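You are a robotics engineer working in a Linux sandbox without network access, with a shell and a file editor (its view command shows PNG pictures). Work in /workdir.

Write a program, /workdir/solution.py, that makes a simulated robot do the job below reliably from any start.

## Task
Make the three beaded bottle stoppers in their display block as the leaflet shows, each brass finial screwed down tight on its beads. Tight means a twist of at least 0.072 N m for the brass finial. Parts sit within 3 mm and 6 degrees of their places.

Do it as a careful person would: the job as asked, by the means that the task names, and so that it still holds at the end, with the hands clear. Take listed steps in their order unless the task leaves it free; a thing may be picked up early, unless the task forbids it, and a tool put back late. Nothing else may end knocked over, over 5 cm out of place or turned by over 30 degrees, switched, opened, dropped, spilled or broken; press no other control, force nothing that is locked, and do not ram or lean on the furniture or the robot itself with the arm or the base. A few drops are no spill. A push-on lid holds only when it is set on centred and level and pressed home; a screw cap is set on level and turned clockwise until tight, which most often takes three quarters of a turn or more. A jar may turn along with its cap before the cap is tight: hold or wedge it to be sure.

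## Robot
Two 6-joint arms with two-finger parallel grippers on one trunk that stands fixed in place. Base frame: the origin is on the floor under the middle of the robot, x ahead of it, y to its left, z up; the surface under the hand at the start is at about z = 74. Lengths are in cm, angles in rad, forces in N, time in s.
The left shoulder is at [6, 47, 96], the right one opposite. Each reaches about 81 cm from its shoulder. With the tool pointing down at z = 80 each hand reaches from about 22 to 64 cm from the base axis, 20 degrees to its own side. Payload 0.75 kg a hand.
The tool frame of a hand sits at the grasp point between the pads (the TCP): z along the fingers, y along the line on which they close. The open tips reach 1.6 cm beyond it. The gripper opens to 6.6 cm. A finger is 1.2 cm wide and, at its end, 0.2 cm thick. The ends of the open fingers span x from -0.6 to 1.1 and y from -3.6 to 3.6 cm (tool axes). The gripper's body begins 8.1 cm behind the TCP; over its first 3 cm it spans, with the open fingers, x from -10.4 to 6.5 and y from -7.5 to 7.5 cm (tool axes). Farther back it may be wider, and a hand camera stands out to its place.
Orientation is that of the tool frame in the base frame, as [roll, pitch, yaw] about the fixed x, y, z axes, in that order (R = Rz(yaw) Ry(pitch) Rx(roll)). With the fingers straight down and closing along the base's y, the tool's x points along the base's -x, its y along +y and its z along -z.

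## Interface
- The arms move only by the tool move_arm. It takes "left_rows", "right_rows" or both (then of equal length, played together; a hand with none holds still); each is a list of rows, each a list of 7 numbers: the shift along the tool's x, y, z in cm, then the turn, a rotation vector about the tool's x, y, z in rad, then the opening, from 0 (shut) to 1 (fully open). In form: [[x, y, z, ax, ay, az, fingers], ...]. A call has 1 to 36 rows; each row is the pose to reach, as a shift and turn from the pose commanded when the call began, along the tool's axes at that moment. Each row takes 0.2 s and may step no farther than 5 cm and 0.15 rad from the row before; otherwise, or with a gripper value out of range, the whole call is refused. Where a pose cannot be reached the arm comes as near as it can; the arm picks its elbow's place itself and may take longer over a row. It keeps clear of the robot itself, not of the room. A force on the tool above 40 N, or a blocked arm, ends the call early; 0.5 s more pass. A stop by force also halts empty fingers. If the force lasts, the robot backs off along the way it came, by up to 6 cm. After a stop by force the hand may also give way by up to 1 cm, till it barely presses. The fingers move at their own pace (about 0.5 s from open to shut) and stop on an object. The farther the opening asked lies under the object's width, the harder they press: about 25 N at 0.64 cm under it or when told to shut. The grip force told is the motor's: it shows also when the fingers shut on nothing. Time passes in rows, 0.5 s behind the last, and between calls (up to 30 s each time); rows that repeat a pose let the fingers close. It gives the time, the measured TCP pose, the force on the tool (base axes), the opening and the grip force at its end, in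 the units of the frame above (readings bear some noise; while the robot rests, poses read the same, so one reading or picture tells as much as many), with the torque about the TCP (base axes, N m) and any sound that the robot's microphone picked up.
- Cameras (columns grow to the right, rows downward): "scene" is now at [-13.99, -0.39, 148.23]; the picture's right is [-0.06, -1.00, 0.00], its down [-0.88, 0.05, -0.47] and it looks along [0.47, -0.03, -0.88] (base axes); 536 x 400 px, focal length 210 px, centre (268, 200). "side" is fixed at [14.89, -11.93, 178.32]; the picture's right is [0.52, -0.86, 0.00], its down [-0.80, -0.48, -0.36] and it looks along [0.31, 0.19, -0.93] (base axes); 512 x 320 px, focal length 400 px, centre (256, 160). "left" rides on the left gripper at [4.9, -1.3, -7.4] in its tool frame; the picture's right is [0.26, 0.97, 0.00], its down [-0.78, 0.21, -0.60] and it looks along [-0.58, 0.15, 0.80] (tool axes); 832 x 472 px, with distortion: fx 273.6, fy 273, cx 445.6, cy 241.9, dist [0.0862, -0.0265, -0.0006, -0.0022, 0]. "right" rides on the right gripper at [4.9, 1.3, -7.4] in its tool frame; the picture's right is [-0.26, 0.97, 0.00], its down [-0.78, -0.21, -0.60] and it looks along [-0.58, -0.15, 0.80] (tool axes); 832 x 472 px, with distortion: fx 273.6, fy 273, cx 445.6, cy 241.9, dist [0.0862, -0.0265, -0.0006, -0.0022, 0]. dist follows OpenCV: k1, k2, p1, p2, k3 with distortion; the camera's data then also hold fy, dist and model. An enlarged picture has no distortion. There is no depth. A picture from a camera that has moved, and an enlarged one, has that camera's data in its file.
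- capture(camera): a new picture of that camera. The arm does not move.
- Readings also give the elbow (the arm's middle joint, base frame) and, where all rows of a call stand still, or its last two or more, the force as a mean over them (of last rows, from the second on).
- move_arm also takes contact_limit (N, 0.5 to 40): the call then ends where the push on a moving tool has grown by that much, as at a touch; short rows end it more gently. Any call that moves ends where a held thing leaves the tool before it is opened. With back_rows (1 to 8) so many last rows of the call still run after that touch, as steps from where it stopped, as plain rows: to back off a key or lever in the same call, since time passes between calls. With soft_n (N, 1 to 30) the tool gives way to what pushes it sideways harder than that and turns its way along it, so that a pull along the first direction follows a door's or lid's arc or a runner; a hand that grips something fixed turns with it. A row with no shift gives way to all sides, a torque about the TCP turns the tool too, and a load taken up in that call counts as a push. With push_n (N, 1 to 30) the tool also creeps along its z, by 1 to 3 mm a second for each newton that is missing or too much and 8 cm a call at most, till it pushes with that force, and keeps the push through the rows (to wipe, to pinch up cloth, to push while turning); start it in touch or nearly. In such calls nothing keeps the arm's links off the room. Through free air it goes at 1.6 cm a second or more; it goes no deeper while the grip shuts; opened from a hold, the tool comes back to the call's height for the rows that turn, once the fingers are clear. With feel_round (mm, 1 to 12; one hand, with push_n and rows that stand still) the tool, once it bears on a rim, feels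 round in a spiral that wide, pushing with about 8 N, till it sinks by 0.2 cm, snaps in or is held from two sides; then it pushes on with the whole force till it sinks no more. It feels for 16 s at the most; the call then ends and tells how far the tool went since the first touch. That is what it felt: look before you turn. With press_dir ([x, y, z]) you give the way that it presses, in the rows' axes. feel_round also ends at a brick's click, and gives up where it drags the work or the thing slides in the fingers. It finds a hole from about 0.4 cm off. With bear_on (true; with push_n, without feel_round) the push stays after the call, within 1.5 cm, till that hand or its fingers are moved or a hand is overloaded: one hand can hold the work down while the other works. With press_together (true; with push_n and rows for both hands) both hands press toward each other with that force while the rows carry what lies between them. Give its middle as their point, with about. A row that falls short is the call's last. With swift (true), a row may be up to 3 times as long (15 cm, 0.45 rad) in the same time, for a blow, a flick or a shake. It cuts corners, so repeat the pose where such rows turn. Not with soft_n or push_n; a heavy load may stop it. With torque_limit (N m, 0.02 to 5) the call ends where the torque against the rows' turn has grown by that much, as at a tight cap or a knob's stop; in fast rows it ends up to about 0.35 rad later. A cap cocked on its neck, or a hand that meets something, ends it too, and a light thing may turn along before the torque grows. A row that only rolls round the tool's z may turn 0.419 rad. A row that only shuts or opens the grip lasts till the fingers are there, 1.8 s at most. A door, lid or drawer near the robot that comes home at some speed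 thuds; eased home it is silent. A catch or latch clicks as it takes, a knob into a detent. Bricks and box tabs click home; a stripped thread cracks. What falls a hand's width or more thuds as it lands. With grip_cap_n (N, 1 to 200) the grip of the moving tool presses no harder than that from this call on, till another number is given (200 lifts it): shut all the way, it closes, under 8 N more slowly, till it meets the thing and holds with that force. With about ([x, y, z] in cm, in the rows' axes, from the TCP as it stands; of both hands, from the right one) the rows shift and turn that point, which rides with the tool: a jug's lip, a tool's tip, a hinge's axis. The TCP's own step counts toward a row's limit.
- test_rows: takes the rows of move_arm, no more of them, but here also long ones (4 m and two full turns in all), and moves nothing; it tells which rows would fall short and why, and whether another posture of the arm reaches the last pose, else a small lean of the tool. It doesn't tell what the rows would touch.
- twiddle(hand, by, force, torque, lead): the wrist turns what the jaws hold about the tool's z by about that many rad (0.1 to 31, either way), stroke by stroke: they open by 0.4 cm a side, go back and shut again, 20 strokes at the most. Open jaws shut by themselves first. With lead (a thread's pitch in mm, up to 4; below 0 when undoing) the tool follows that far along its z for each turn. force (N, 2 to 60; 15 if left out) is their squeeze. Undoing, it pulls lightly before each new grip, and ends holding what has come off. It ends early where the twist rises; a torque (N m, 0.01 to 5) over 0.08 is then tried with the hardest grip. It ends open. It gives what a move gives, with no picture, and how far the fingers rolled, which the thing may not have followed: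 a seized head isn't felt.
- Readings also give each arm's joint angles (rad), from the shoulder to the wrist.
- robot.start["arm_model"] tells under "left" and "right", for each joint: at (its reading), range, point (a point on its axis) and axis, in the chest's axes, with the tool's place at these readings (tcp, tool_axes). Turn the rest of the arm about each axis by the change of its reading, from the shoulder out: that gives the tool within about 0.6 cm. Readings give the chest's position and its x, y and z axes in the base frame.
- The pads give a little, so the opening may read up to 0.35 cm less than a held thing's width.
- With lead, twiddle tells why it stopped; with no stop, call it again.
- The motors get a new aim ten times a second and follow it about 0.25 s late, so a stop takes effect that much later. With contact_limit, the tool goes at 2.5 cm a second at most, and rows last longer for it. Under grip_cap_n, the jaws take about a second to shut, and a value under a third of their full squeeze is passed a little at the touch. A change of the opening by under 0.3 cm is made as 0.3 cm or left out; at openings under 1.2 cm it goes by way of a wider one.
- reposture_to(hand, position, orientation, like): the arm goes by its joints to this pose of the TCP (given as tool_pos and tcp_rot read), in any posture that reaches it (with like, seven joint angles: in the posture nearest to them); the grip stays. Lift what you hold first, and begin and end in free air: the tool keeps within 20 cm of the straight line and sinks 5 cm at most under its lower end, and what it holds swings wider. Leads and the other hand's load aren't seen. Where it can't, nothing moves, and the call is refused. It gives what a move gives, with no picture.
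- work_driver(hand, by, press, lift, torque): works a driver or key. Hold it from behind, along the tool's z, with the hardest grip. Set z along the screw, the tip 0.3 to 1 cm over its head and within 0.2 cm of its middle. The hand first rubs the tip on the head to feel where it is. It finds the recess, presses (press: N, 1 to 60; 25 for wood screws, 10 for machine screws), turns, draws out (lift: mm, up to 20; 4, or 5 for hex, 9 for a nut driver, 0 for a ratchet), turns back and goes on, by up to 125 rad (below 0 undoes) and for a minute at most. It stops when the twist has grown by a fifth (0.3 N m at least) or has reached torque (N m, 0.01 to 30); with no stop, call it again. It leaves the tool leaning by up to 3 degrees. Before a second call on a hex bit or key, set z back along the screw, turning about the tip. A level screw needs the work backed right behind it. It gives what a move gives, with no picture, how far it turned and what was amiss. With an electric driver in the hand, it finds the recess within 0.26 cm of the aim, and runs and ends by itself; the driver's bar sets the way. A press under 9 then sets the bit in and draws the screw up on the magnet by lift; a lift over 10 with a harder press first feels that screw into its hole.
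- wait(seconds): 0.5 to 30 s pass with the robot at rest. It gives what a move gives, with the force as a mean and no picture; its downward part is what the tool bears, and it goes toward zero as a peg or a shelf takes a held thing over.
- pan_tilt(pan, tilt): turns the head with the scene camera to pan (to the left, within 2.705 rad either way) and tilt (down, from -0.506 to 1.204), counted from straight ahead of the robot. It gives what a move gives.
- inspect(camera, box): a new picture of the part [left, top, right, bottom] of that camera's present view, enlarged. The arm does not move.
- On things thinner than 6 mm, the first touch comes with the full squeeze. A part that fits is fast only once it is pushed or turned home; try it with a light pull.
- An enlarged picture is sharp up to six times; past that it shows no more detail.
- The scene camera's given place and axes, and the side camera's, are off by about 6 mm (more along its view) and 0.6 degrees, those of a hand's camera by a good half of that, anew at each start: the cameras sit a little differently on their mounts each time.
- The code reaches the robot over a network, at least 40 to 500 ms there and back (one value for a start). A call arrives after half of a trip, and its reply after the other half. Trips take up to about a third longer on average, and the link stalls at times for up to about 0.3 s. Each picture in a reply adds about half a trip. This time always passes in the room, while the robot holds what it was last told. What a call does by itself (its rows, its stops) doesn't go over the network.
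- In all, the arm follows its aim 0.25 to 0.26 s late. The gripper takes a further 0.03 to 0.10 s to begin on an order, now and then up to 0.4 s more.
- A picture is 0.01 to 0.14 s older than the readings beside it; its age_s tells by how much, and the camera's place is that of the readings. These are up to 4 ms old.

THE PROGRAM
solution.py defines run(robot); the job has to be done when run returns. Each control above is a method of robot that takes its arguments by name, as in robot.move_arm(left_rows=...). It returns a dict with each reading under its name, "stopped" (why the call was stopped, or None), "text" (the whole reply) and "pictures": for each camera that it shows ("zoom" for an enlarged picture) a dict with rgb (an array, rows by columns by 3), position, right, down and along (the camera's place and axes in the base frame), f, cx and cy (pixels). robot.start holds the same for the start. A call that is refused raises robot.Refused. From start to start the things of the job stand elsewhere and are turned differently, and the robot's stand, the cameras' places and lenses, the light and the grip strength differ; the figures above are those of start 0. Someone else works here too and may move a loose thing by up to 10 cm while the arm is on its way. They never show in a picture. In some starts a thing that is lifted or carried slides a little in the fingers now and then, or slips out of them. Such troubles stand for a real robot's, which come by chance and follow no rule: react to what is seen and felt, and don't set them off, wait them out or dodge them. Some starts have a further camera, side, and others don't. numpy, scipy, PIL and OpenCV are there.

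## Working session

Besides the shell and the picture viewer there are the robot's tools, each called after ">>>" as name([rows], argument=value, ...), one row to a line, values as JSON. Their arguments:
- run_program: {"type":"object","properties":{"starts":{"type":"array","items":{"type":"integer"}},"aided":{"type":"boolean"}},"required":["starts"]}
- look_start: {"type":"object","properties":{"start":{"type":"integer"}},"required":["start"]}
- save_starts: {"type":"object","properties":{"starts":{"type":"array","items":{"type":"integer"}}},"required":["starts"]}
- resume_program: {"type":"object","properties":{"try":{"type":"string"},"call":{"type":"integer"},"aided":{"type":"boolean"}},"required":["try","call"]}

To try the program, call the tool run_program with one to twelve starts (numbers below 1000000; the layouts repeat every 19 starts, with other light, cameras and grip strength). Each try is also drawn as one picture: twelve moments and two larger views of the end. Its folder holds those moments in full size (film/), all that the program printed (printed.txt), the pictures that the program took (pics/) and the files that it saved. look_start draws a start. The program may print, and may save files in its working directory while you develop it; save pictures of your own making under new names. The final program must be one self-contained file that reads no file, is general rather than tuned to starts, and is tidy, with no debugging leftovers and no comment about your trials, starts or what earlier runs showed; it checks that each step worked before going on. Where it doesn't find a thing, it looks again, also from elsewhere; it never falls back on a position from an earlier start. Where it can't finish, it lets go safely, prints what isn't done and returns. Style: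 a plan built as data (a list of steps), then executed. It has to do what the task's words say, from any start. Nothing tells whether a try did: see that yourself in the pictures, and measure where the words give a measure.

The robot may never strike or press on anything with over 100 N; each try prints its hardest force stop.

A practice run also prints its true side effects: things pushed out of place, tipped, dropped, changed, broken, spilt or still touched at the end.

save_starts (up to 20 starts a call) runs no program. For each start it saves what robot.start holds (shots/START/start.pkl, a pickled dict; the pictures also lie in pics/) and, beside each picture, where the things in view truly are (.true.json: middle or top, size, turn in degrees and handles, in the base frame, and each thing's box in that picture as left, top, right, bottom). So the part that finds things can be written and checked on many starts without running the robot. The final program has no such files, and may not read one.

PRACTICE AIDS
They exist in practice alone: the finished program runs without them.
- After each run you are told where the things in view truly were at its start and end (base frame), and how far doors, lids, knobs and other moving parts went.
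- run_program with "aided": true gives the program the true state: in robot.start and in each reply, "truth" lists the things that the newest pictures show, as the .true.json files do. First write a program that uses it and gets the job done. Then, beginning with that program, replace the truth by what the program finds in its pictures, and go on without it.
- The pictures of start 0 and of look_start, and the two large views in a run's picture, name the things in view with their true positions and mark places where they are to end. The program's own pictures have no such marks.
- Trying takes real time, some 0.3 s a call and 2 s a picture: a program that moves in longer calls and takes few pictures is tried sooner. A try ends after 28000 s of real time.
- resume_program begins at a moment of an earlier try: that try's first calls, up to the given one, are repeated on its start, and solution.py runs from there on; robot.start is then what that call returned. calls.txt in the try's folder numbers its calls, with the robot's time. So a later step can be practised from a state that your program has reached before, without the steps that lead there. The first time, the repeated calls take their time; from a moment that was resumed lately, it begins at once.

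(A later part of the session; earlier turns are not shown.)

```bash
cd /workdir/src; ls -la; cat fin.sh; cat mk.sh; sh fin.sh /tmp/final.py; python3 lint.py /tmp/final.py; wc -l /tmp/final.py
```

```text
total 500
drwxr-xr-x  2 agent agent  4096 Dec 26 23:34 .
drwxr-xr-x 13 agent agent  4096 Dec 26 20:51 ..
-rw-r--r--  1 agent agent 11451 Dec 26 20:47 a_base.py
-rw-r--r--  1 agent agent  6069 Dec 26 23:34 b_calib.py
-rw-r--r--  1 agent agent  8628 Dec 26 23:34 c_shapes.py
-rw-r--r--  1 agent agent   355 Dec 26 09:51 ck.py
-rw-r--r--  1 agent agent  8046 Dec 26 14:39 d_fit.py
-rw-r--r--  1 agent agent  3594 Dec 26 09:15 dv.py
-rw-r--r--  1 agent agent 10655 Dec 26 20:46 e_room.py
-rw-r--r--  1 agent agent   465 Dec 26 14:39 ed.py
-rw-r--r--  1 agent agent   129 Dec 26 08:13 env.py
-rw-r--r--  1 agent agent  7452 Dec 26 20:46 f_cell.py
-rw-r--r--  1 agent agent    72 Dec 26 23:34 fin.sh
-rw-r--r--  1 agent agent 13746 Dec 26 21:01 g_sight.py
-rw-r--r--  1 agent agent  8628 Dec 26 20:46 h_planner.py
-rw-r--r--  1 agent agent 30675 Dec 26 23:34 i_skills.py
-rw-r--r--  1 agent agent  4637 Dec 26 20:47 j_plan.py
-rw-r--r--  1 agent agent  1928 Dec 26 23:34 lint.py
-rw-r--r--  1 agent agent   151 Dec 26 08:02 mk.sh
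-rw-r--r--  1 agent agent  2489 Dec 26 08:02 mock.py
-rw-r--r--  1 agent agent   224 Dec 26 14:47 mon.sh
-rw-r--r--  1 agent agent   956 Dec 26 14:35 plot.py
-rw-r--r--  1 agent agent  1271 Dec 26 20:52 rp.py
-rw-r--r--  1 agent agent   456 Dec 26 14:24 sh.py
-rw-r--r--  1 agent agent  5021 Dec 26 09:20 spy.py
-rw-r--r--  1 agent agent   746 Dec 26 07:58 t1.py
-rw-r--r--  1 agent agent  1392 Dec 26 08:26 t10.py
-rw-r--r--  1 agent agent  1803 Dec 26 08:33 t11.py
-rw-r--r--  1 agent agent   780 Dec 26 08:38 t12.py
-rw-r--r--  1 agent agent  1409 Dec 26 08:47 t13.py
-rw-r--r--  1 agent agent   659 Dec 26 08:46 t14.py
-rw-r--r--  1 agent agent  2034 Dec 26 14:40 t15.py
-rw-r--r--  1 agent agent  1149 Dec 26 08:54 t16.py
-rw-r--r--  1 agent agent   671 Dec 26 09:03 t17.py
-rw-r--r--  1 agent agent   219 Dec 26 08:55 t18.py
-rw-r--r--  1 agent agent   871 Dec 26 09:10 t19.py
-rw-r--r--  1 agent agent  1747 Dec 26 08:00 t2.py
-rw-r--r--  1 agent agent   744 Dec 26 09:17 t20.py
-rw-r--r--  1 agent agent   620 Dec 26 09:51 t21.py
-rw-r--r--  1 agent agent  1103 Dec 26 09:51 t22.py
-rw-r--r--  1 agent agent   557 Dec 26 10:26 t23.py
-rw-r--r--  1 agent agent  1187 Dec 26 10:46 t24.py
-rw-r--r--  1 agent agent   734 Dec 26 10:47 t25.py
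-rw-r--r--  1 agent agent   791 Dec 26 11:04 t26.py
-rw-r--r--  1 agent agent   519 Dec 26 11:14 t27.py
-rw-r--r--  1 agent agent   981 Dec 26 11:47 t28.py
-rw-r--r--  1 agent agent  1068 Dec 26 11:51 t29.py
-rw-r--r--  1 agent agent  1816 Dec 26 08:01 t3.py
-rw-r--r--  1 agent agent   458 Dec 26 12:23 t30.py
-rw-r--r--  1 agent agent  1059 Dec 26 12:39 t31.py
-rw-r--r--  1 agent agent   648 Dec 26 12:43 t32.py
-rw-r--r--  1 agent agent  1278 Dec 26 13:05 t33.py
-rw-r--r--  1 agent agent  1320 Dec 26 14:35 t34.py
-rw-r--r--  1 agent agent  1518 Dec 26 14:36 t35.py
-rw-r--r--  1 agent agent  1245 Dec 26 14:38 t36.py
-rw-r--r--  1 agent agent   458 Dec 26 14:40 t37.py
-rw-r--r--  1 agent agent   842 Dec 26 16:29 t38.py
-rw-r--r--  1 agent agent  1157 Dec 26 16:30 t39.py
-rw-r--r--  1 agent agent   276 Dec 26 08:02 t4.py
-rw-r--r--  1 agent agent  1565 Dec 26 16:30 t40.py
-rw-r--r--  1 agent agent   901 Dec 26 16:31 t41.py
-rw-r--r--  1 agent agent   244 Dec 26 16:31 t42.py
-rw-r--r--  1 agent agent   948 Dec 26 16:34 t43.py
-rw-r--r--  1 agent agent   892 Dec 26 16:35 t44.py
-rw-r--r--  1 agent agent  1367 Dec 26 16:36 t45.py
-rw-r--r--  1 agent agent  2228 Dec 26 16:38 t46.py
-rw-r--r--  1 agent agent  1128 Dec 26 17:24 t47.py
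-rw-r--r--  1 agent agent   334 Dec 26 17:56 t48.py
-rw-r--r--  1 agent agent  1737 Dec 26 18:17 t49.py
-rw-r--r--  1 agent agent   909 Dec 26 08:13 t5.py
-rw-r--r--  1 agent agent   951 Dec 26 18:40 t50.py
-rw-r--r--  1 agent agent   734 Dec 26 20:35 t51.py
-rw-r--r--  1 agent agent   488 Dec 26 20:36 t52.py
-rw-r--r--  1 agent agent  1074 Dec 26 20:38 t53.py
-rw-r--r--  1 agent agent   463 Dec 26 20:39 t54.py
-rw-r--r--  1 agent agent   976 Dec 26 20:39 t55.py
-rw-r--r--  1 agent agent   882 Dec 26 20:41 t56.py
-rw-r--r--  1 agent agent  1069 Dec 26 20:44 t57.py
-rw-r--r--  1 agent agent   406 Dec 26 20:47 t58.py
-rw-r--r--  1 agent agent  1109 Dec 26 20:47 t59.py
-rw-r--r--  1 agent agent  3152 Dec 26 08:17 t6.py
-rw-r--r--  1 agent agent  1042 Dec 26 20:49 t60.py
-rw-r--r--  1 agent agent  2125 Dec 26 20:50 t61.py
-rw-r--r--  1 agent agent   905 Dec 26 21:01 t62.py
-rw-r--r--  1 agent agent  1479 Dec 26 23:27 t63.py
-rw-r--r--  1 agent agent   356 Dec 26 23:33 t64.py
-rw-r--r--  1 agent agent   589 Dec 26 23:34 t65.py
-rw-r--r--  1 agent agent  1119 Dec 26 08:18 t7.py
-rw-r--r--  1 agent agent  1078 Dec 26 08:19 t8.py
-rw-r--r--  1 agent agent  1379 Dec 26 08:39 t9.py
-rw-r--r--  1 agent agent  1127 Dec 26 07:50 t_kin.py
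-rw-r--r--  1 agent agent  2853 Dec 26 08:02 x1.py
-rw-r--r--  1 agent agent  3818 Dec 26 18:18 x10.py
-rw-r--r--  1 agent agent     7 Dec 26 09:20 x2.py
-rw-r--r--  1 agent agent  1381 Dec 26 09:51 x3.py
-rw-r--r--  1 agent agent  2076 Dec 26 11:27 x4.py
-rw-r--r--  1 agent agent  3438 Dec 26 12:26 x5.py
-rw-r--r--  1 agent agent    54 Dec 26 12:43 x6.py
-rw-r--r--  1 agent agent  1232 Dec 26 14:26 x7.py
-rw-r--r--  1 agent agent   665 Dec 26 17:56 x8.py
-rw-r--r--  1 agent agent  2810 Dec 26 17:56 x8_lib.py
-rw-r--r--  1 agent agent   144 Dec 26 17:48 x9.py
cd /workdir/src; cat [a-j]_*.py | grep -v '#DEV' > ${1:-../solution.py}
cd /workdir/src; cat a_base.py b_calib.py c_shapes.py d_fit.py e_room.py f_cell.py $(ls g_*.py h_*.py i_*.py j_*.py 2>/dev/null) "$@" > ../solution.py
long 500 FINIAL = Shape("finial", [Body(lathe([(0.81, -0.85), (0.81, 0.15)] + [(r, 0.15 + 0.77 * z) for r, z in arc(0.795, 0, 0.2, 1.45, 6)]))],
long 501                [circle(0.81, 0.15 * UP)], attitudes=leaning(0, 360) + leaning(90, 18) + leaning(180, 360), seat=7.65, width=1.6, depth=1.08, reversible=False)
long 581         self.screens = [thing for thing in view.screens + screens if hidden(centre[None], view.pose, [thing], radius)[0]]
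long 643             points, pixels, normals = outline([(shape, motion @ pose) for shape, pose in things], patch.view, patch.screens, 60)
long 663             points, pixels, normals = outline([(shape, motion @ pose) for shape, pose in things], patch.view, patch.screens)
long 669                 rates = np.einsum("mnj,nj->nm", flow(patch.view, points, motion.place(pivot), modes), normals) * patch.zoom
long 1025                     gap(q) >= min(TRAVEL_GAP, *(free - 0.1 + growth * norm(kinematics.tool(q).p - place) for place, free in ends))
long 1034         ways = sorted(([*zip(way, way[1:])] for way in ways), key=lambda legs: sum(norm(stops[i] - stops[j]) + 0.1 for i, j in legs))
long 1260     busy = cv2.GaussianBlur(np.minimum(standing_out(contrast.mean(2, keepdims=True), 0.25, 1.25), 0.15), (0, 0), 0.6 / MESH)
long 1394         places = self.cell.board.place(corners_of(np.arange(self.shape.radius - 14.3, -3, 1.5), np.arange(-33, 34, 1.5), (0,)))
long 1506                 found.append((arm, self.cell.station(arm, *(place + vary * np.random.uniform(-1, 1, 5) * [2, 3, 2, 10, 5]))))
long 1573             fits = {shape: recognise(looker, shape, [shape.standing(place, axes, ground) for axes in shape.attitudes], 0.3, 4)
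long 1575             sightings = [(score - 2 * max(colour_misses([view], pose.p)[other.colour] - 0.02, 0) - 0.12 * (other is not part),
long 1599         screens = [thing for thing in cell.screens(cell.stack(hole)) if stack or thing[0] is not BLOCK] + views[0].screens
long 1605         fits = [Looker([view], (foot + mouth) / 2, radius, screens + [(shape, guess)]).fit(base, pivot, play) for view in views]
long 1626             part.pose, part.hole = Pose(np.r_[place[:2], pose.p[2]] if shape is FINIAL else place, about(2, heading_of(pose.R[:, 0]))), hole
long 1635         return self.sees_seated(self.cell.arms, part, hole, leaning(0, 22, 90 if part.shape in (CUBE, STEM) else 1), 0.4)
long 1741         clear = self.cell.mouth(1, part.shape)[2] + HOVER - part.shape.bottom if over_block else self.cell.board.p[2] + LIFT
long 1863     """How the hand jams a stem in its hole: it tilts and shifts along the line of the jaws and pushes along the fingers.
long 1865     A wedge with a shift is a hard one. It keeps its direction while the hand swings, a light one goes round with the hand.
long 1872 # The hard wedges hold a stem against more than the twist that counts as tight. They change sides, so the block stays put.
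long 1942             light, hard = swing.longest(LIGHT_WEDGES[-1]), [min(swing.longest(wedge), FACET) for wedge in HARD_WEDGES[2:]]
long 1949         cell.travel(swing.arm, swing.arm.solve(tool.shifted(-STAND_OFF * tool.axis), EASY_JOINTS), FINIAL.width + JAW_PLAY)
long 1964         centre, gap = offset.place(finial.pose.p + change * [1, 1, 0]), (finial.pose.p - self.cell.seat(FINIAL, hole))[2]
long 1998         """Turn the finial down onto the beads, and on until the hard wedges no longer hold the stem or the jaws slip."""
long 2102         stoppers = [(shape, Pose(self.cell.seat(shape, hole))) for shape in (STEM, CUBE, ROUND, BARREL, FINIAL) for hole in range(3)]
unused def look_round
unused local look_round step
unused def make_room
unused local make_room step
unused def stand_clear
unused local stand_clear step
unused local stand_clear attempt
unused global EX
undefined set()
2144 /tmp/final.py
```

```bash
cd /workdir/src; cat ed.py; cat a_base.py b_calib.py c_shapes.py
```

```text
def edit(F):
    class E:
        def __enter__(s): s.t=open('/workdir/src/'+F).read(); return s
        def __exit__(s,k,*a):
            if k is None: open('/workdir/src/'+F,'w').write(s.t)
        def __call__(s,a,b):
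            assert s.t.count(a)==1,(s.t.count(a),a); s.t=s.t.replace(a,b)
        def span(s,a,z,b):
            assert s.t.count(a)==1,(s.t.count(a),a); i=s.t.index(a); j=s.t.index(z,i) if z else len(s.t); s.t=s.t[:i]+b+s.t[j:]
    return E()
"""Assemble three beaded bottle stoppers in their display block.

Lengths are in cm, angles in rad and forces in N, all in the robot's base frame.
"""
import heapq
import itertools
from contextlib import suppress
from dataclasses import dataclass, field

import cv2
import numpy as np
from scipy.optimize import linear_sum_assignment
from scipy.spatial import ConvexHull
from scipy.spatial.transform import Rotation

HANDS = ("left", "right")
EX, EY, UP = np.eye(3)
DEG = np.pi / 180
FULL_OPEN = 6.6
TABLE_HEIGHT = 74.0


class Trouble(Exception):
    """A step did not go as planned."""


class Astray(Trouble):
    """The block, or what stands in it, is not where it was."""


class Stranded(Trouble):
    """An arm could not take one of the poses on its way."""


MISHAPS = (Trouble, ValueError, IndexError, cv2.error)


# ------------------------------------------------------------------ geometry

def norm(v):
    return np.sqrt(np.square(v).sum(-1))


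def unit(v):
    return np.asarray(v, float) / np.maximum(norm(v), 1e-12)[..., None]


def spin(vector):
    """Rotation matrix of a rotation vector."""
    return cv2.Rodrigues(np.asarray(vector, float))[0]


def spin_of(matrix):
    """Rotation vector of a rotation matrix."""
    return Rotation.from_matrix(matrix).as_rotvec()


def about(axis, angles):
    """Rotation matrices about the base axis with that index."""
    i, j = (axis + 1) % 3, (axis + 2) % 3
    matrix = np.zeros(np.shape(angles) + (3, 3))
    matrix[..., axis, axis] = 1
    matrix[..., i, i] = matrix[..., j, j] = np.cos(angles)
    matrix[..., j, i] = np.sin(angles)
    matrix[..., i, j] = -np.sin(angles)
    return matrix


def angle_between(a, b):
    return np.arccos(np.clip(unit(a) @ unit(b), -1, 1))


def swing(a, b):
    """Shortest rotation that takes direction a to direction b."""
    return spin(unit(np.cross(a, b)) * angle_between(a, b))


def wrap(angle, period=2 * np.pi):
    return (angle + period / 2) % period - period / 2


def level(heading):
    return np.array([np.cos(heading), np.sin(heading), 0.0])


def heading_of(v):
    return np.arctan2(v[1], v[0])


def aim(heading, lean):
    """Tool axes with level jaws, the fingers leaning from straight down toward a heading."""
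    return about(2, heading) @ about(1, np.pi - lean)


@dataclass
class Pose:
    p: np.ndarray
    R: np.ndarray = field(default_factory=lambda: np.eye(3))

    def __matmul__(self, other):
        return Pose(self.p + self.R @ other.p, self.R @ other.R)

    @property
    def axis(self):
        return self.R[..., 2]

    def inverse(self):
        return Pose(-self.R.T @ self.p, self.R.T)

    def place(self, points):
        return np.asarray(points, float) @ self.R.T + self.p

    def local(self, points):
        return (np.asarray(points, float) - self.p) @ self.R

    def shifted(self, by):
        return Pose(self.p + by, self.R)

    def raised(self, height):
        return self.shifted(UP * height)

    def nudged(self, gap):
        """Turned on the spot and shifted, by a turn and a shift in base axes."""
        return Pose(self.p + gap[3:], spin(gap[:3]) @ self.R)

    def gap_to(self, other):
        return np.r_[spin_of(other.R @ self.R.T), other.p - self.p]

    def toward(self, other, share):
        return self.nudged(share * self.gap_to(other))


# ---------------------------------------------------------------- kinematics

class Kinematics:
    """One arm: shoulder, elbow and a roll-bend-roll wrist, and how far it lies from its readings."""

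    JOINTS = [0, 1, 3, 4, 5, 6]
    # Spread of the error terms: joint zeros, sag of four joints, camera turn and shift.
    ERROR_SPREAD = np.r_[[1.5 * DEG] * 3, [3 * DEG] * 3, [0.5 * DEG] * 4, [0.4 * DEG] * 3, [0.3] * 3]

    def __init__(self, model, chest):
        points = np.array(model["point"])[self.JOINTS] + chest
        mirror = np.sign(model["axis"][0][2])
        self.signs = np.array([mirror, 1, 1, mirror, 1, mirror])
        self.limits = np.sort(np.array(model["range"])[self.JOINTS] * self.signs[:, None])
        yaw, pitch = self.joints_of(model["at"])[:2]
        self.shoulder = points[1]
        self.upper = (points[2] - points[1]) @ about(2, yaw) @ about(1, pitch) * [1, 0, 1]
        self.fore, self.hand = norm(points[4] - points[2]), norm(np.array(model["tcp"]) + chest - points[4])
        self.reach = norm(self.upper) + self.fore
        self.errors = np.zeros(len(self.ERROR_SPREAD))

    def joints_of(self, reading):
        return np.array(reading)[self.JOINTS] * self.signs

    def links(self, q):
        """Elbow, wrist and tool pose at one set of joint angles or at many."""
        q = np.asarray(q)
        heading = about(2, q[..., 0])
        forearm = heading @ about(1, q[..., 1] + q[..., 2])
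        axes = forearm @ about(2, q[..., 3]) @ about(1, q[..., 4]) @ about(2, q[..., 5])
        elbow = self.shoulder + heading @ about(1, q[..., 1]) @ self.upper
        wrist = elbow + self.fore * forearm[..., 2]
        return elbow, wrist, Pose(wrist + self.hand * axes[..., 2], axes)

    def tool(self, q):
        return self.links(q)[2]

    def spare(self, pose):
        """How much farther the wrist could stretch than this pose needs."""
        return self.reach - norm(pose.p - self.hand * pose.axis - self.shoulder)

    def eased(self, pose):
        """The pose, with the fingers turned outward by a few degrees if the arm has no length to spare for it."""
        line = pose.p - self.shoulder
        cosine = (line @ line + self.hand ** 2 - (self.reach - 0.7) ** 2) / (2 * norm(line) * self.hand)
        turn = np.clip(angle_between(pose.axis, line) - np.arccos(np.clip(cosine, -1, 1)), 0, 8 * DEG)
        return Pose(pose.p, spin(turn * unit(np.cross(pose.axis, line))) @ pose.R)

    def solutions(self, pose, margin=0.12):
        """The elbow-up joint angles that reach a pose, with the wrist bent either way."""
        wrist = pose.p - self.hand * pose.axis - self.shoulder
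        span, upper = norm(wrist), norm(self.upper)
        if not 10 < span < self.reach:
            return []
        slope = np.arctan2(norm(wrist[:2]), wrist[2])
        rise = np.arccos((upper ** 2 + span ** 2 - self.fore ** 2) / (2 * upper * span))
        drop = np.arccos((self.fore ** 2 + span ** 2 - upper ** 2) / (2 * self.fore * span))
        yaw, pitch = heading_of(wrist), slope - rise - np.arctan2(self.upper[0], self.upper[2])
        rest = (about(2, yaw) @ about(1, slope + drop)).T @ pose.R
        roll, twist = np.arctan2(rest[1, 2], rest[0, 2]), np.arctan2(rest[2, 1], -rest[2, 0])
        bend = np.arccos(np.clip(rest[2, 2], -1, 1))
        wrists = [(roll, bend, twist), (wrap(roll + np.pi), -bend, wrap(twist + np.pi))]
        found = [np.array([yaw, pitch, slope + drop - pitch, *angles]) for angles in wrists]
        lower, upper = self.limits.T + self.errors[:6] + margin * np.outer([1, -1], [1, 0.25, 1, 1, 1, 1])
        return [q for q in found if np.all((lower < q) & (q < upper))]

    def solve(self, pose, near, margin=0.12):
        """The solution nearest to the given angles, or None out of reach."""
        return min(self.solutions(pose, margin), key=lambda q: norm(q - near), default=None)

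    def loads(self, q):
        """Gravity's torque on shoulder, elbow, forearm roll and wrist bend, in units of a usual load."""
        elbow, wrist, tool = self.links(q)
        upper, fore, hand = elbow - self.shoulder, wrist - elbow, 8 * tool.axis
        across = about(2, q[0])[:, 1]
        bend_axis = spin(unit(fore) * q[3]) @ across
        levers = np.array([2.5 * upper + 1.5 * fore + hand, 1.5 * fore + hand, hand, hand])
        axes = np.array([across, across, unit(fore), bend_axis])
        return (axes[:, 1] * levers[:, 0] - axes[:, 0] * levers[:, 1]) / [70, 40, 8, 8]

    def bend(self, q, errors=None):
        """How far the true joint angles lie from these readings."""
        errors = self.errors if errors is None else errors
        return errors[:6] + np.r_[0, errors[6:10] * self.loads(q), 0]

    def reading_for(self, q):
        return q - self.bend(q - self.errors[:6])

    def true_camera(self, q, told, errors=None):
        errors = self.errors if errors is None else errors
        mount = Pose(errors[13:16], spin(errors[10:13])) @ self.tool(q).inverse() @ told
        return self.tool(q + self.bend(q, errors)) @ mount

    def lead(self, q, motion):
        """How far an aim must lie from the joints, against their sag and friction, to move them that way."""
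        shoulder, elbow = self.loads(q)[:2]
        sag = np.array([0, -0.5 - 14 * shoulder, -1 - 7 * elbow, 0, 0, 0])
        friction = np.array([1.5, 1 + 9.5 * abs(shoulder), 6.5 + 1.5 * abs(elbow), 3, 3, 3])
        return 1e-3 * (sag + friction * np.clip(motion / [0.001, 0.0015, 0.002, 0.003, 0.003, 0.003], -1, 1))


# ------------------------------------------------------------------- cameras

class View:
    """A picture with the camera that took it."""

    def __init__(self, picture, camera):
        self.camera, self.joints, self.fingers = camera, None, []
        self.rgb = np.ascontiguousarray(picture["rgb"], np.uint8)
        axes = np.array([picture["right"], picture["down"], picture["along"]], float).T
        self.told = self.pose = Pose(np.array(picture["position"], float), spin(spin_of(axes)))
        self.focal = np.array([picture["f"], picture.get("fy", picture["f"])], float)
        self.centre = np.array([picture["cx"], picture["cy"]], float) - 0.5
        self.lens = np.array(picture.get("dist", np.zeros(5)), float)
        self.size = np.array(self.rgb.shape[1::-1])

    @property
    def screens(self):
        """The fingers that ride in front of the camera."""
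        return [(shape, self.pose @ pose) for shape, pose in self.fingers]

    def project(self, points):
        local = self.pose.local(points)
        flat = local[..., :2] / np.maximum(local[..., 2:], 1e-3)
        if self.lens.any():
            k1, k2, p1, p2, _ = self.lens
            x, y = flat[..., 0], flat[..., 1]
            r2 = np.minimum(x * x + y * y, 3.2)
            gain = 1 + k1 * r2 + k2 * r2 * r2
            flat = np.stack([x * gain + 2 * p1 * x * y + p2 * (r2 + 2 * x * x),
                             y * gain + 2 * p2 * x * y + p1 * (r2 + 2 * y * y)], -1)
        return flat * self.focal + self.centre

    def flat(self, pixels):
        """Pixels as points on the plane one unit ahead of the camera."""
        flat = (np.asarray(pixels, float).reshape(-1, 2) - self.centre) / self.focal
        if self.lens.any():
            flat = cv2.undistortPointsIter(flat[:, None], np.eye(3), self.lens, None, None, (3, 30, 1e-9))[:, 0]
        return flat

    def shows(self, points, margin=0):
        pixels = self.project(points)
        ahead = self.pose.local(points)[..., 2] > 1
        return ahead & np.all((pixels >= margin) & (pixels < self.size - 1 - margin), axis=-1)

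    def sample(self, pixels):
        columns, rows = np.clip(np.rint(pixels), 0, self.size - 1).astype(int).T
        return self.rgb[rows, columns] + 1.0

    def scale_at(self, point):
        """Pixels per cm at that point."""
        return self.focal[0] / self.pose.local(point)[..., 2]


def meet(origins, rays):
    """The point nearest to all the rays."""
    across = np.eye(3) - rays[:, :, None] * rays[:, None, :]
    return np.linalg.solve(across.sum(0) + 1e-9 * np.eye(3), np.einsum("nij,nj->i", across, origins))


# --------------------------------------------------------------- calibration

def features_of(view):
    """Flat points and unit descriptors of a picture's features."""
    grey = cv2.cvtColor(view.rgb, cv2.COLOR_RGB2GRAY)
    grey = cv2.convertScaleAbs(grey, alpha=min(2.5, 220 / max(np.percentile(grey, 97), 1)))
    sift = cv2.SIFT_create(1200, contrastThreshold=0.02, enable_precise_upscale=True)
    keys, marks = sift.detectAndCompute(grey, None)
    if len(keys) < 10:
        return None
    return view.flat([key.pt for key in keys]), unit(np.sqrt(marks)).astype(np.float32)


def feature_tracks(views):
    """Image features that turn up in three or more views: lists of (view index, flat point)."""
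    features, parent = [features_of(view) for view in views], {}

    def root(node):
        while parent.setdefault(node, node) != node:
            node = parent[node]
        return node

    for i, j in itertools.combinations([k for k, found in enumerate(features) if found], 2):
        (flat_i, marks_i), (flat_j, marks_j) = features[i], features[j]
        likeness = marks_i @ marks_j.T
        rows, best = np.arange(len(flat_i)), likeness.argmax(1)
        first = likeness[rows, best]
        likeness[rows, best] = 0
        clear = 1 - first < 0.52 * (1 - likeness.max(1))
        if views[i].camera == views[j].camera:
            clear &= norm(flat_i - flat_j[best]) > 0.015
        pairs = np.c_[rows, best][clear]
        if len(pairs) < 14:
            continue
        _, fits = cv2.findEssentialMat(flat_i[pairs[:, 0]], flat_j[pairs[:, 1]], np.eye(3),
                                       cv2.RANSAC, 0.99, 0.003, 100)
        if fits is not None and fits.sum() >= 12:
            for a, b in pairs[fits.ravel() > 0]:
                parent[root((i, a))] = root((j, b))
    groups = {}
    for node in list(parent):
        groups.setdefault(root(node), []).append(node)
    return [[(i, features[i][0][k]) for i, k in group] for group in groups.values()
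            if len(group) >= 3 and len({i for i, _ in group}) == len(group)]


def calibrate(views, kinematics):
    """Bundle adjustment of the arms' error terms. Gives the places of the features."""
    points, seen = [], []
    for track in feature_tracks(views):
        origins = np.array([views[i].pose.p for i, _ in track])
        rays = unit([views[i].pose.R @ np.r_[flat, 1] for i, flat in track])
        point = meet(origins, rays)
        ranges = np.sum((point - origins) * rays, axis=1)
        if 10 < ranges.min() and ranges.max() < 150 and np.sum(unit(point - origins) * rays, axis=1).min() > 0.98:
            seen += [(i, len(points), *flat) for i, flat in track]
            points.append(point)
    if len(points) < 30:
        raise Trouble("the pictures show too little to calibrate the arms")
    points, seen = np.array(points), np.array(seen)
    cam, idx, flat = seen[:, 0].astype(int), seen[:, 1].astype(int), seen[:, 2:]
    count, terms = len(views), len(Kinematics.ERROR_SPREAD)
    first = {hand: k * terms for k, hand in enumerate(HANDS)}
    priors = np.concatenate(2 * [Kinematics.ERROR_SPREAD] + count * [np.repeat([0.06 * DEG, 0.04], 3)])
    state = np.r_[kinematics["left"].errors, kinematics["right"].errors, np.zeros(6 * count)]
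    pixel = 0.3 / views[0].focal[0]
    for tolerance in [60, 30, 15, 10, 6, 4, 3, 2, 2, 2, 2, 2]:
        chain = np.zeros((6 * count, len(state)))
        chain[:, 2 * terms:] = np.eye(6 * count)
        for i, view in enumerate(views):
            arm, at = kinematics[view.camera], first[view.camera]
            errors = state[at:at + terms]
            pose = arm.true_camera(view.joints, view.told, errors)
            chain[6 * i:6 * i + 6, at:at + terms] = np.transpose(
                [pose.gap_to(arm.true_camera(view.joints, view.told, errors + nudge)) / 1e-3
                 for nudge in 1e-3 * np.eye(terms)])
            view.pose = pose.nudged(state[2 * terms + 6 * i:][:6])
        axes = np.array([v.pose.R for v in views])[cam]
        offset = points[idx] - np.array([v.pose.p for v in views])[cam]
        local = np.einsum("ni,nij->nj", offset, axes)
        depth = np.maximum(local[:, 2:], 2.0)
        miss = (local[:, :2] / depth - flat) / pixel
        weight = 1 / np.sqrt(1 + (norm(miss) / tolerance) ** 2)
        by_point = axes.transpose(0, 2, 1)[:, :2] - (local[:, :2] / depth)[:, :, None] * axes[:, None, :, 2]
        by_point *= (weight / depth[:, 0] / pixel)[:, None, None]
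        by_camera = np.concatenate([np.cross(by_point, offset[:, None, :]), -by_point], axis=2)
        pull = miss * weight[:, None]
        point_block = np.tile(0.01 * np.eye(3), (len(points), 1, 1))
        point_pull, camera_pull = np.zeros((len(points), 3)), np.zeros((count, 6))
        camera_block, cross = np.zeros((count, 6, count, 6)), np.zeros((count, 6, len(points), 3))
        np.add.at(point_block, idx, np.einsum("nki,nkj->nij", by_point, by_point))
        np.add.at(point_pull, idx, np.einsum("nki,nk->ni", by_point, pull))
        np.add.at(camera_pull, cam, np.einsum("nki,nk->ni", by_camera, pull))
        for i in range(count):
            camera_block[i, :, i] = np.einsum("nki,nkj->ij", by_camera[cam == i], by_camera[cam == i])
        cross[cam, :, idx] = np.einsum("nki,nkj->nij", by_camera, by_point)
        point_inverse = np.linalg.inv(point_block)
        eased = np.einsum("cipj,pjk->cipk", cross, point_inverse).reshape(6 * count, -1)
        cross = cross.reshape(6 * count, -1)
        normal = chain.T @ (camera_block.reshape(6 * count, -1) - eased @ cross.T) @ chain + np.diag(priors ** -2)
        step = -np.linalg.solve(normal, chain.T @ (camera_pull.ravel() - eased @ point_pull.ravel())
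                                + state / priors ** 2)
        points -= np.einsum("pij,pj->pi", point_inverse, point_pull + (cross.T @ chain @ step).reshape(-1, 3))
        state += step
    for hand in HANDS:
        kinematics[hand].errors = state[first[hand]:first[hand] + terms].copy()
    return points[np.bincount(idx, norm(miss) < 3, len(points)) >= 3]


# -------------------------------------------------------------------- shapes

def lathe(profile, sides=32):
    """Corners of a body turned about z from a list of (radius, height)."""
    return np.array([radius * level(turn) + height * UP
                     for radius, height in profile for turn in np.arange(sides) * 2 * np.pi / sides])


def arc(radius, middle, first, last, steps):
    """Profile of a ball between two latitudes."""
    return [(radius * np.cos(a), middle + radius * np.sin(a)) for a in np.linspace(first, last, steps)]


def corners_of(*spans):
    return np.array(list(itertools.product(*spans)), float)


def circle(radius, centre, facing=None):
    """Edge samples of a circle on a face, or round a wall when no facing is given."""
    return np.array([[centre + radius * out, np.cross(UP, out) * radius * np.pi / 16] + 2 * [
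        out if facing is None else facing] for out in lathe([(1, 0)])])


class Body:
    """A convex body: the planes of its faces, and edge samples as (point, run, normal, other normal)."""

    def __init__(self, corners, pitch=0.16):
        hull, edges = ConvexHull(corners), []
        for face, neighbours in enumerate(hull.neighbors):
            for k, other in enumerate(neighbours):
                normals = hull.equations[[face, other], :3]
                if other > face and normals[0] @ normals[1] < 0.9999:
                    start, end = corners[np.delete(hull.simplices[face], k)]
                    count = int(np.ceil(norm(end - start) / pitch))
                    run = (end - start) / count
                    edges += [[start + run * (n + 0.5), run, *normals] for n in range(count)]
        self.corners, self.edges = corners, np.array(edges)
        self.planes = np.unique(hull.equations.round(4), axis=0)
        self.middle, self.half = (corners.max(0) + corners.min(0)) / 2, np.ptp(corners, axis=0) / 2
        self.radius = norm(corners - self.middle).max()
        widest = norm((corners - self.middle)[:, :2]).max()
        self.rounding = widest if widest < 1.2 * self.half[:2].min() else 0

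    def hides(self, eye, points, swell):
        """Which of the points lie behind the body, once that is grown by the swell."""
        rays = points - eye
        near = norm(np.cross(unit(rays), self.middle - eye)) < self.radius + swell
        rates = rays[near] @ self.planes[:, :3].T
        times = (swell - self.planes @ np.r_[eye, 1]) / np.where(rates == 0, 1e-9, rates)
        near[near] = np.where(rates < 0, times, 0).max(1, initial=0) < np.where(rates < 0, 1, times).min(1, initial=1)
        return near


class Shape:
    """A thing made of convex bodies, with the lines that show on it.

    A part also has the attitudes in which it rests, the height of its seat over the block, and its grip:
    the width, the height on the part, and how far beyond the TCP that height is held.
    """

    def __init__(self, name, bodies, lines=(), padding=0.2, attitudes=(), seat=0.0, width=0.0, hold=0.0, depth=0.95,
                 reversible=True):
        self.name, self.bodies, self.padding, self.attitudes, self.seat = name, bodies, padding, attitudes, seat
        self.width, self.hold, self.depth, self.reversible = width, hold, depth, reversible
        self.edges = np.concatenate([body.edges for body in bodies] + list(lines))
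        fold = np.sum(self.edges[:, 2] * self.edges[:, 3], axis=1)
        self.sharp = (fold < np.cos(32 * DEG)) | (fold > 0.99999)
        self.corners = np.concatenate([body.corners for body in bodies])
        self.bottom, self.top = self.corners[:, 2].min(), self.corners[:, 2].max()
        self.radius = norm(self.corners).max()
        self.balls = np.array([(0, 0, body.middle[2] + z * max(body.half[2] - body.half[0], 0), body.half[0])
                               for body in bodies for z in (-1, 0, 1)])

    def standing(self, place, axes, ground):
        """The pose in which it rests on the ground with those axes."""
        return Pose(np.r_[place[:2], ground - (self.corners @ axes[2]).min()], axes)


def bore(radius):
    return [circle(radius, 0.9 * end * UP, end * UP) for end in (-1, 1)]


def rounded_box(half, radius):
    corner = np.unique(abs(lathe(arc(radius, 0, 0, np.pi / 2, 4), 12)).round(6), axis=0)
    return np.concatenate([(corner + half - radius) * signs for signs in corners_of(*[(-1, 1)] * 3)])


def leaning(tilt, step, whole=360):
    """Axes whose z is tilted by so many degrees, toward headings a step apart."""
    return [about(2, heading * DEG) @ about(1, tilt * DEG) for heading in range(0, whole, step)]


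CUBE = Shape("cube", [Body(rounded_box(np.array([0.925, 0.925, 0.895]), 0.1))], bore(0.29),
             attitudes=leaning(0, 15, 90) + leaning(90, 15, 180), seat=2.3, width=1.85)
ROUND = Shape("round", [Body(lathe(arc(1.146, 0, -0.9, 0.9, 9)))], bore(0.345),
              attitudes=leaning(0, 360) + leaning(55, 24) + leaning(75, 24) + leaning(90, 20, 180), seat=4.1, width=2.3)
BARREL = Shape("barrel", [Body(lathe([(0.755, -0.9), (0.865, -0.785), (0.865, 0.785), (0.755, 0.9)]))], bore(0.34),
               attitudes=leaning(0, 360) + leaning(90, 18, 180), seat=5.9, width=1.73)
FINIAL = Shape("finial", [Body(lathe([(0.81, -0.85), (0.81, 0.15)] + [(r, 0.15 + 0.77 * z) for r, z in arc(0.795, 0, 0.2, 1.45, 6)]))],
               [circle(0.81, 0.15 * UP)], attitudes=leaning(0, 360) + leaning(90, 18) + leaning(180, 360), seat=7.65, width=1.6, depth=1.08, reversible=False)
STEM = Shape("stem", [Body(lathe([(1.5, -1.9), (1.5, -0.7)], 6)), Body(lathe([(0.19, -0.7), (0.19, 5.33)], 16)),
                      Body(lathe([(0.55, -5.34), (0.81, -4.94), (0.88, -1.9)]))]
             + [Body(lathe([(0.94, z - 0.14), (0.94, z + 0.14)])) for z in (-3.0, -3.7, -4.4)],
             attitudes=leaning(88, 12), seat=2.1, width=3.0, hold=-1.35, depth=0.7, reversible=False)
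COLLAR, ROD = Shape("collar", STEM.bodies[:1]), Shape("rod", STEM.bodies[1:2])
HOLES = np.outer([7, 0, -7], EY)
BLOCK = Shape("block", [Body(corners_of((-3.16, 3.16), (-10.98, 10.98), (-3.55, 0)), 0.4),
                        Body(corners_of((-3.95, 3.95), (-11.5, 11.5), (-4.2, -3.55)), 0.4)],
              [circle(1.025, hole, UP) for hole in HOLES])
BOARD = Shape("board", [Body(corners_of((-16, 16), (-40, 40), (-1.2, -0.2)), 1.0),
                        Body(corners_of((-15.6, 15.6), (-39.6, 39.6), (-0.2, 0)), 1.0)], padding=0)
TABLE = Shape("table", [Body(corners_of((-45, 45), (-150, 150), (-9, 0)), 99)], padding=0)
LEAFLET = Shape("leaflet", [Body(corners_of((0, 0.2), (-21, 21), (0.25, 30.25)), 1.0)], padding=0.4)
REST = Shape("rest", [Body(corners_of((0, 1.3), (-1.2, 1.2), (-4.6, 3.2)), 9)], padding=0)
FINGERS = [Shape("finger", [
    Body(np.r_[corners_of((-0.3, 0.7), (0, 0.2 * side), (1.6,)), corners_of((-2.8, 1.0), (0,), (-4.8,)),
               corners_of((-2.8, 2.0), (0.6 * side, 2.7 * side), (-4.8,))], 9),
    Body(np.r_[corners_of((0, 2.75), (0.8 * side, 2.9 * side), (-6, -4.2)),
               corners_of((-2, 2.3), (0.8 * side, 2.9 * side), (-8,))], 9)]) for side in (-1, 1)]


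def fingers_of(tool, opening):
    return [(finger, tool @ Pose(EY * side * opening / 2)) for finger, side in zip(FINGERS, (-1, 1))]


def hidden(points, camera, things, swell):
    """Which of the points any of the things hides from a camera at that pose."""
    behind = np.zeros(len(points), bool)
    for shape, pose in things:
        eye, local = pose.local(camera.p), pose.local(points)
        for body in shape.bodies:
            behind |= body.hides(eye, local, swell)
    return behind


def outline(things, view, screens=(), count=120):
    """Evenly spread samples of the things' edges that show: points, pixels and normals in the picture."""
    edges = []
    for shape, pose in things:
        ahead = np.einsum("nsj,nj->ns", shape.edges[:, 2:], unit(pose.local(view.pose.p) - shape.edges[:, 0]))
        rim = ahead.prod(1) < 0
        edge = shape.edges[rim | (shape.sharp & (ahead.min(1) > 0.1))]
        edges.append(np.stack([pose.place(edge[:, 0]), edge[:, 1] @ pose.R.T], 1))
    points, runs = np.concatenate(edges).transpose(1, 0, 2)
    runs = view.project(points + runs / 2) - view.project(points - runs / 2)
    lengths = np.cumsum(norm(runs) * view.shows(points, 3))
    picks = np.searchsorted(lengths, (np.arange(count) + 0.5) / count * lengths[-1])
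    picks = picks[view.shows(points[picks], 3)]
    picks = picks[~hidden(points[picks], view.pose, things, -0.02)]
    picks = picks[~hidden(points[picks], view.pose, screens, 0.08)]
    return points[picks], view.project(points[picks]), unit(runs[picks, ::-1] * [1, -1])
```

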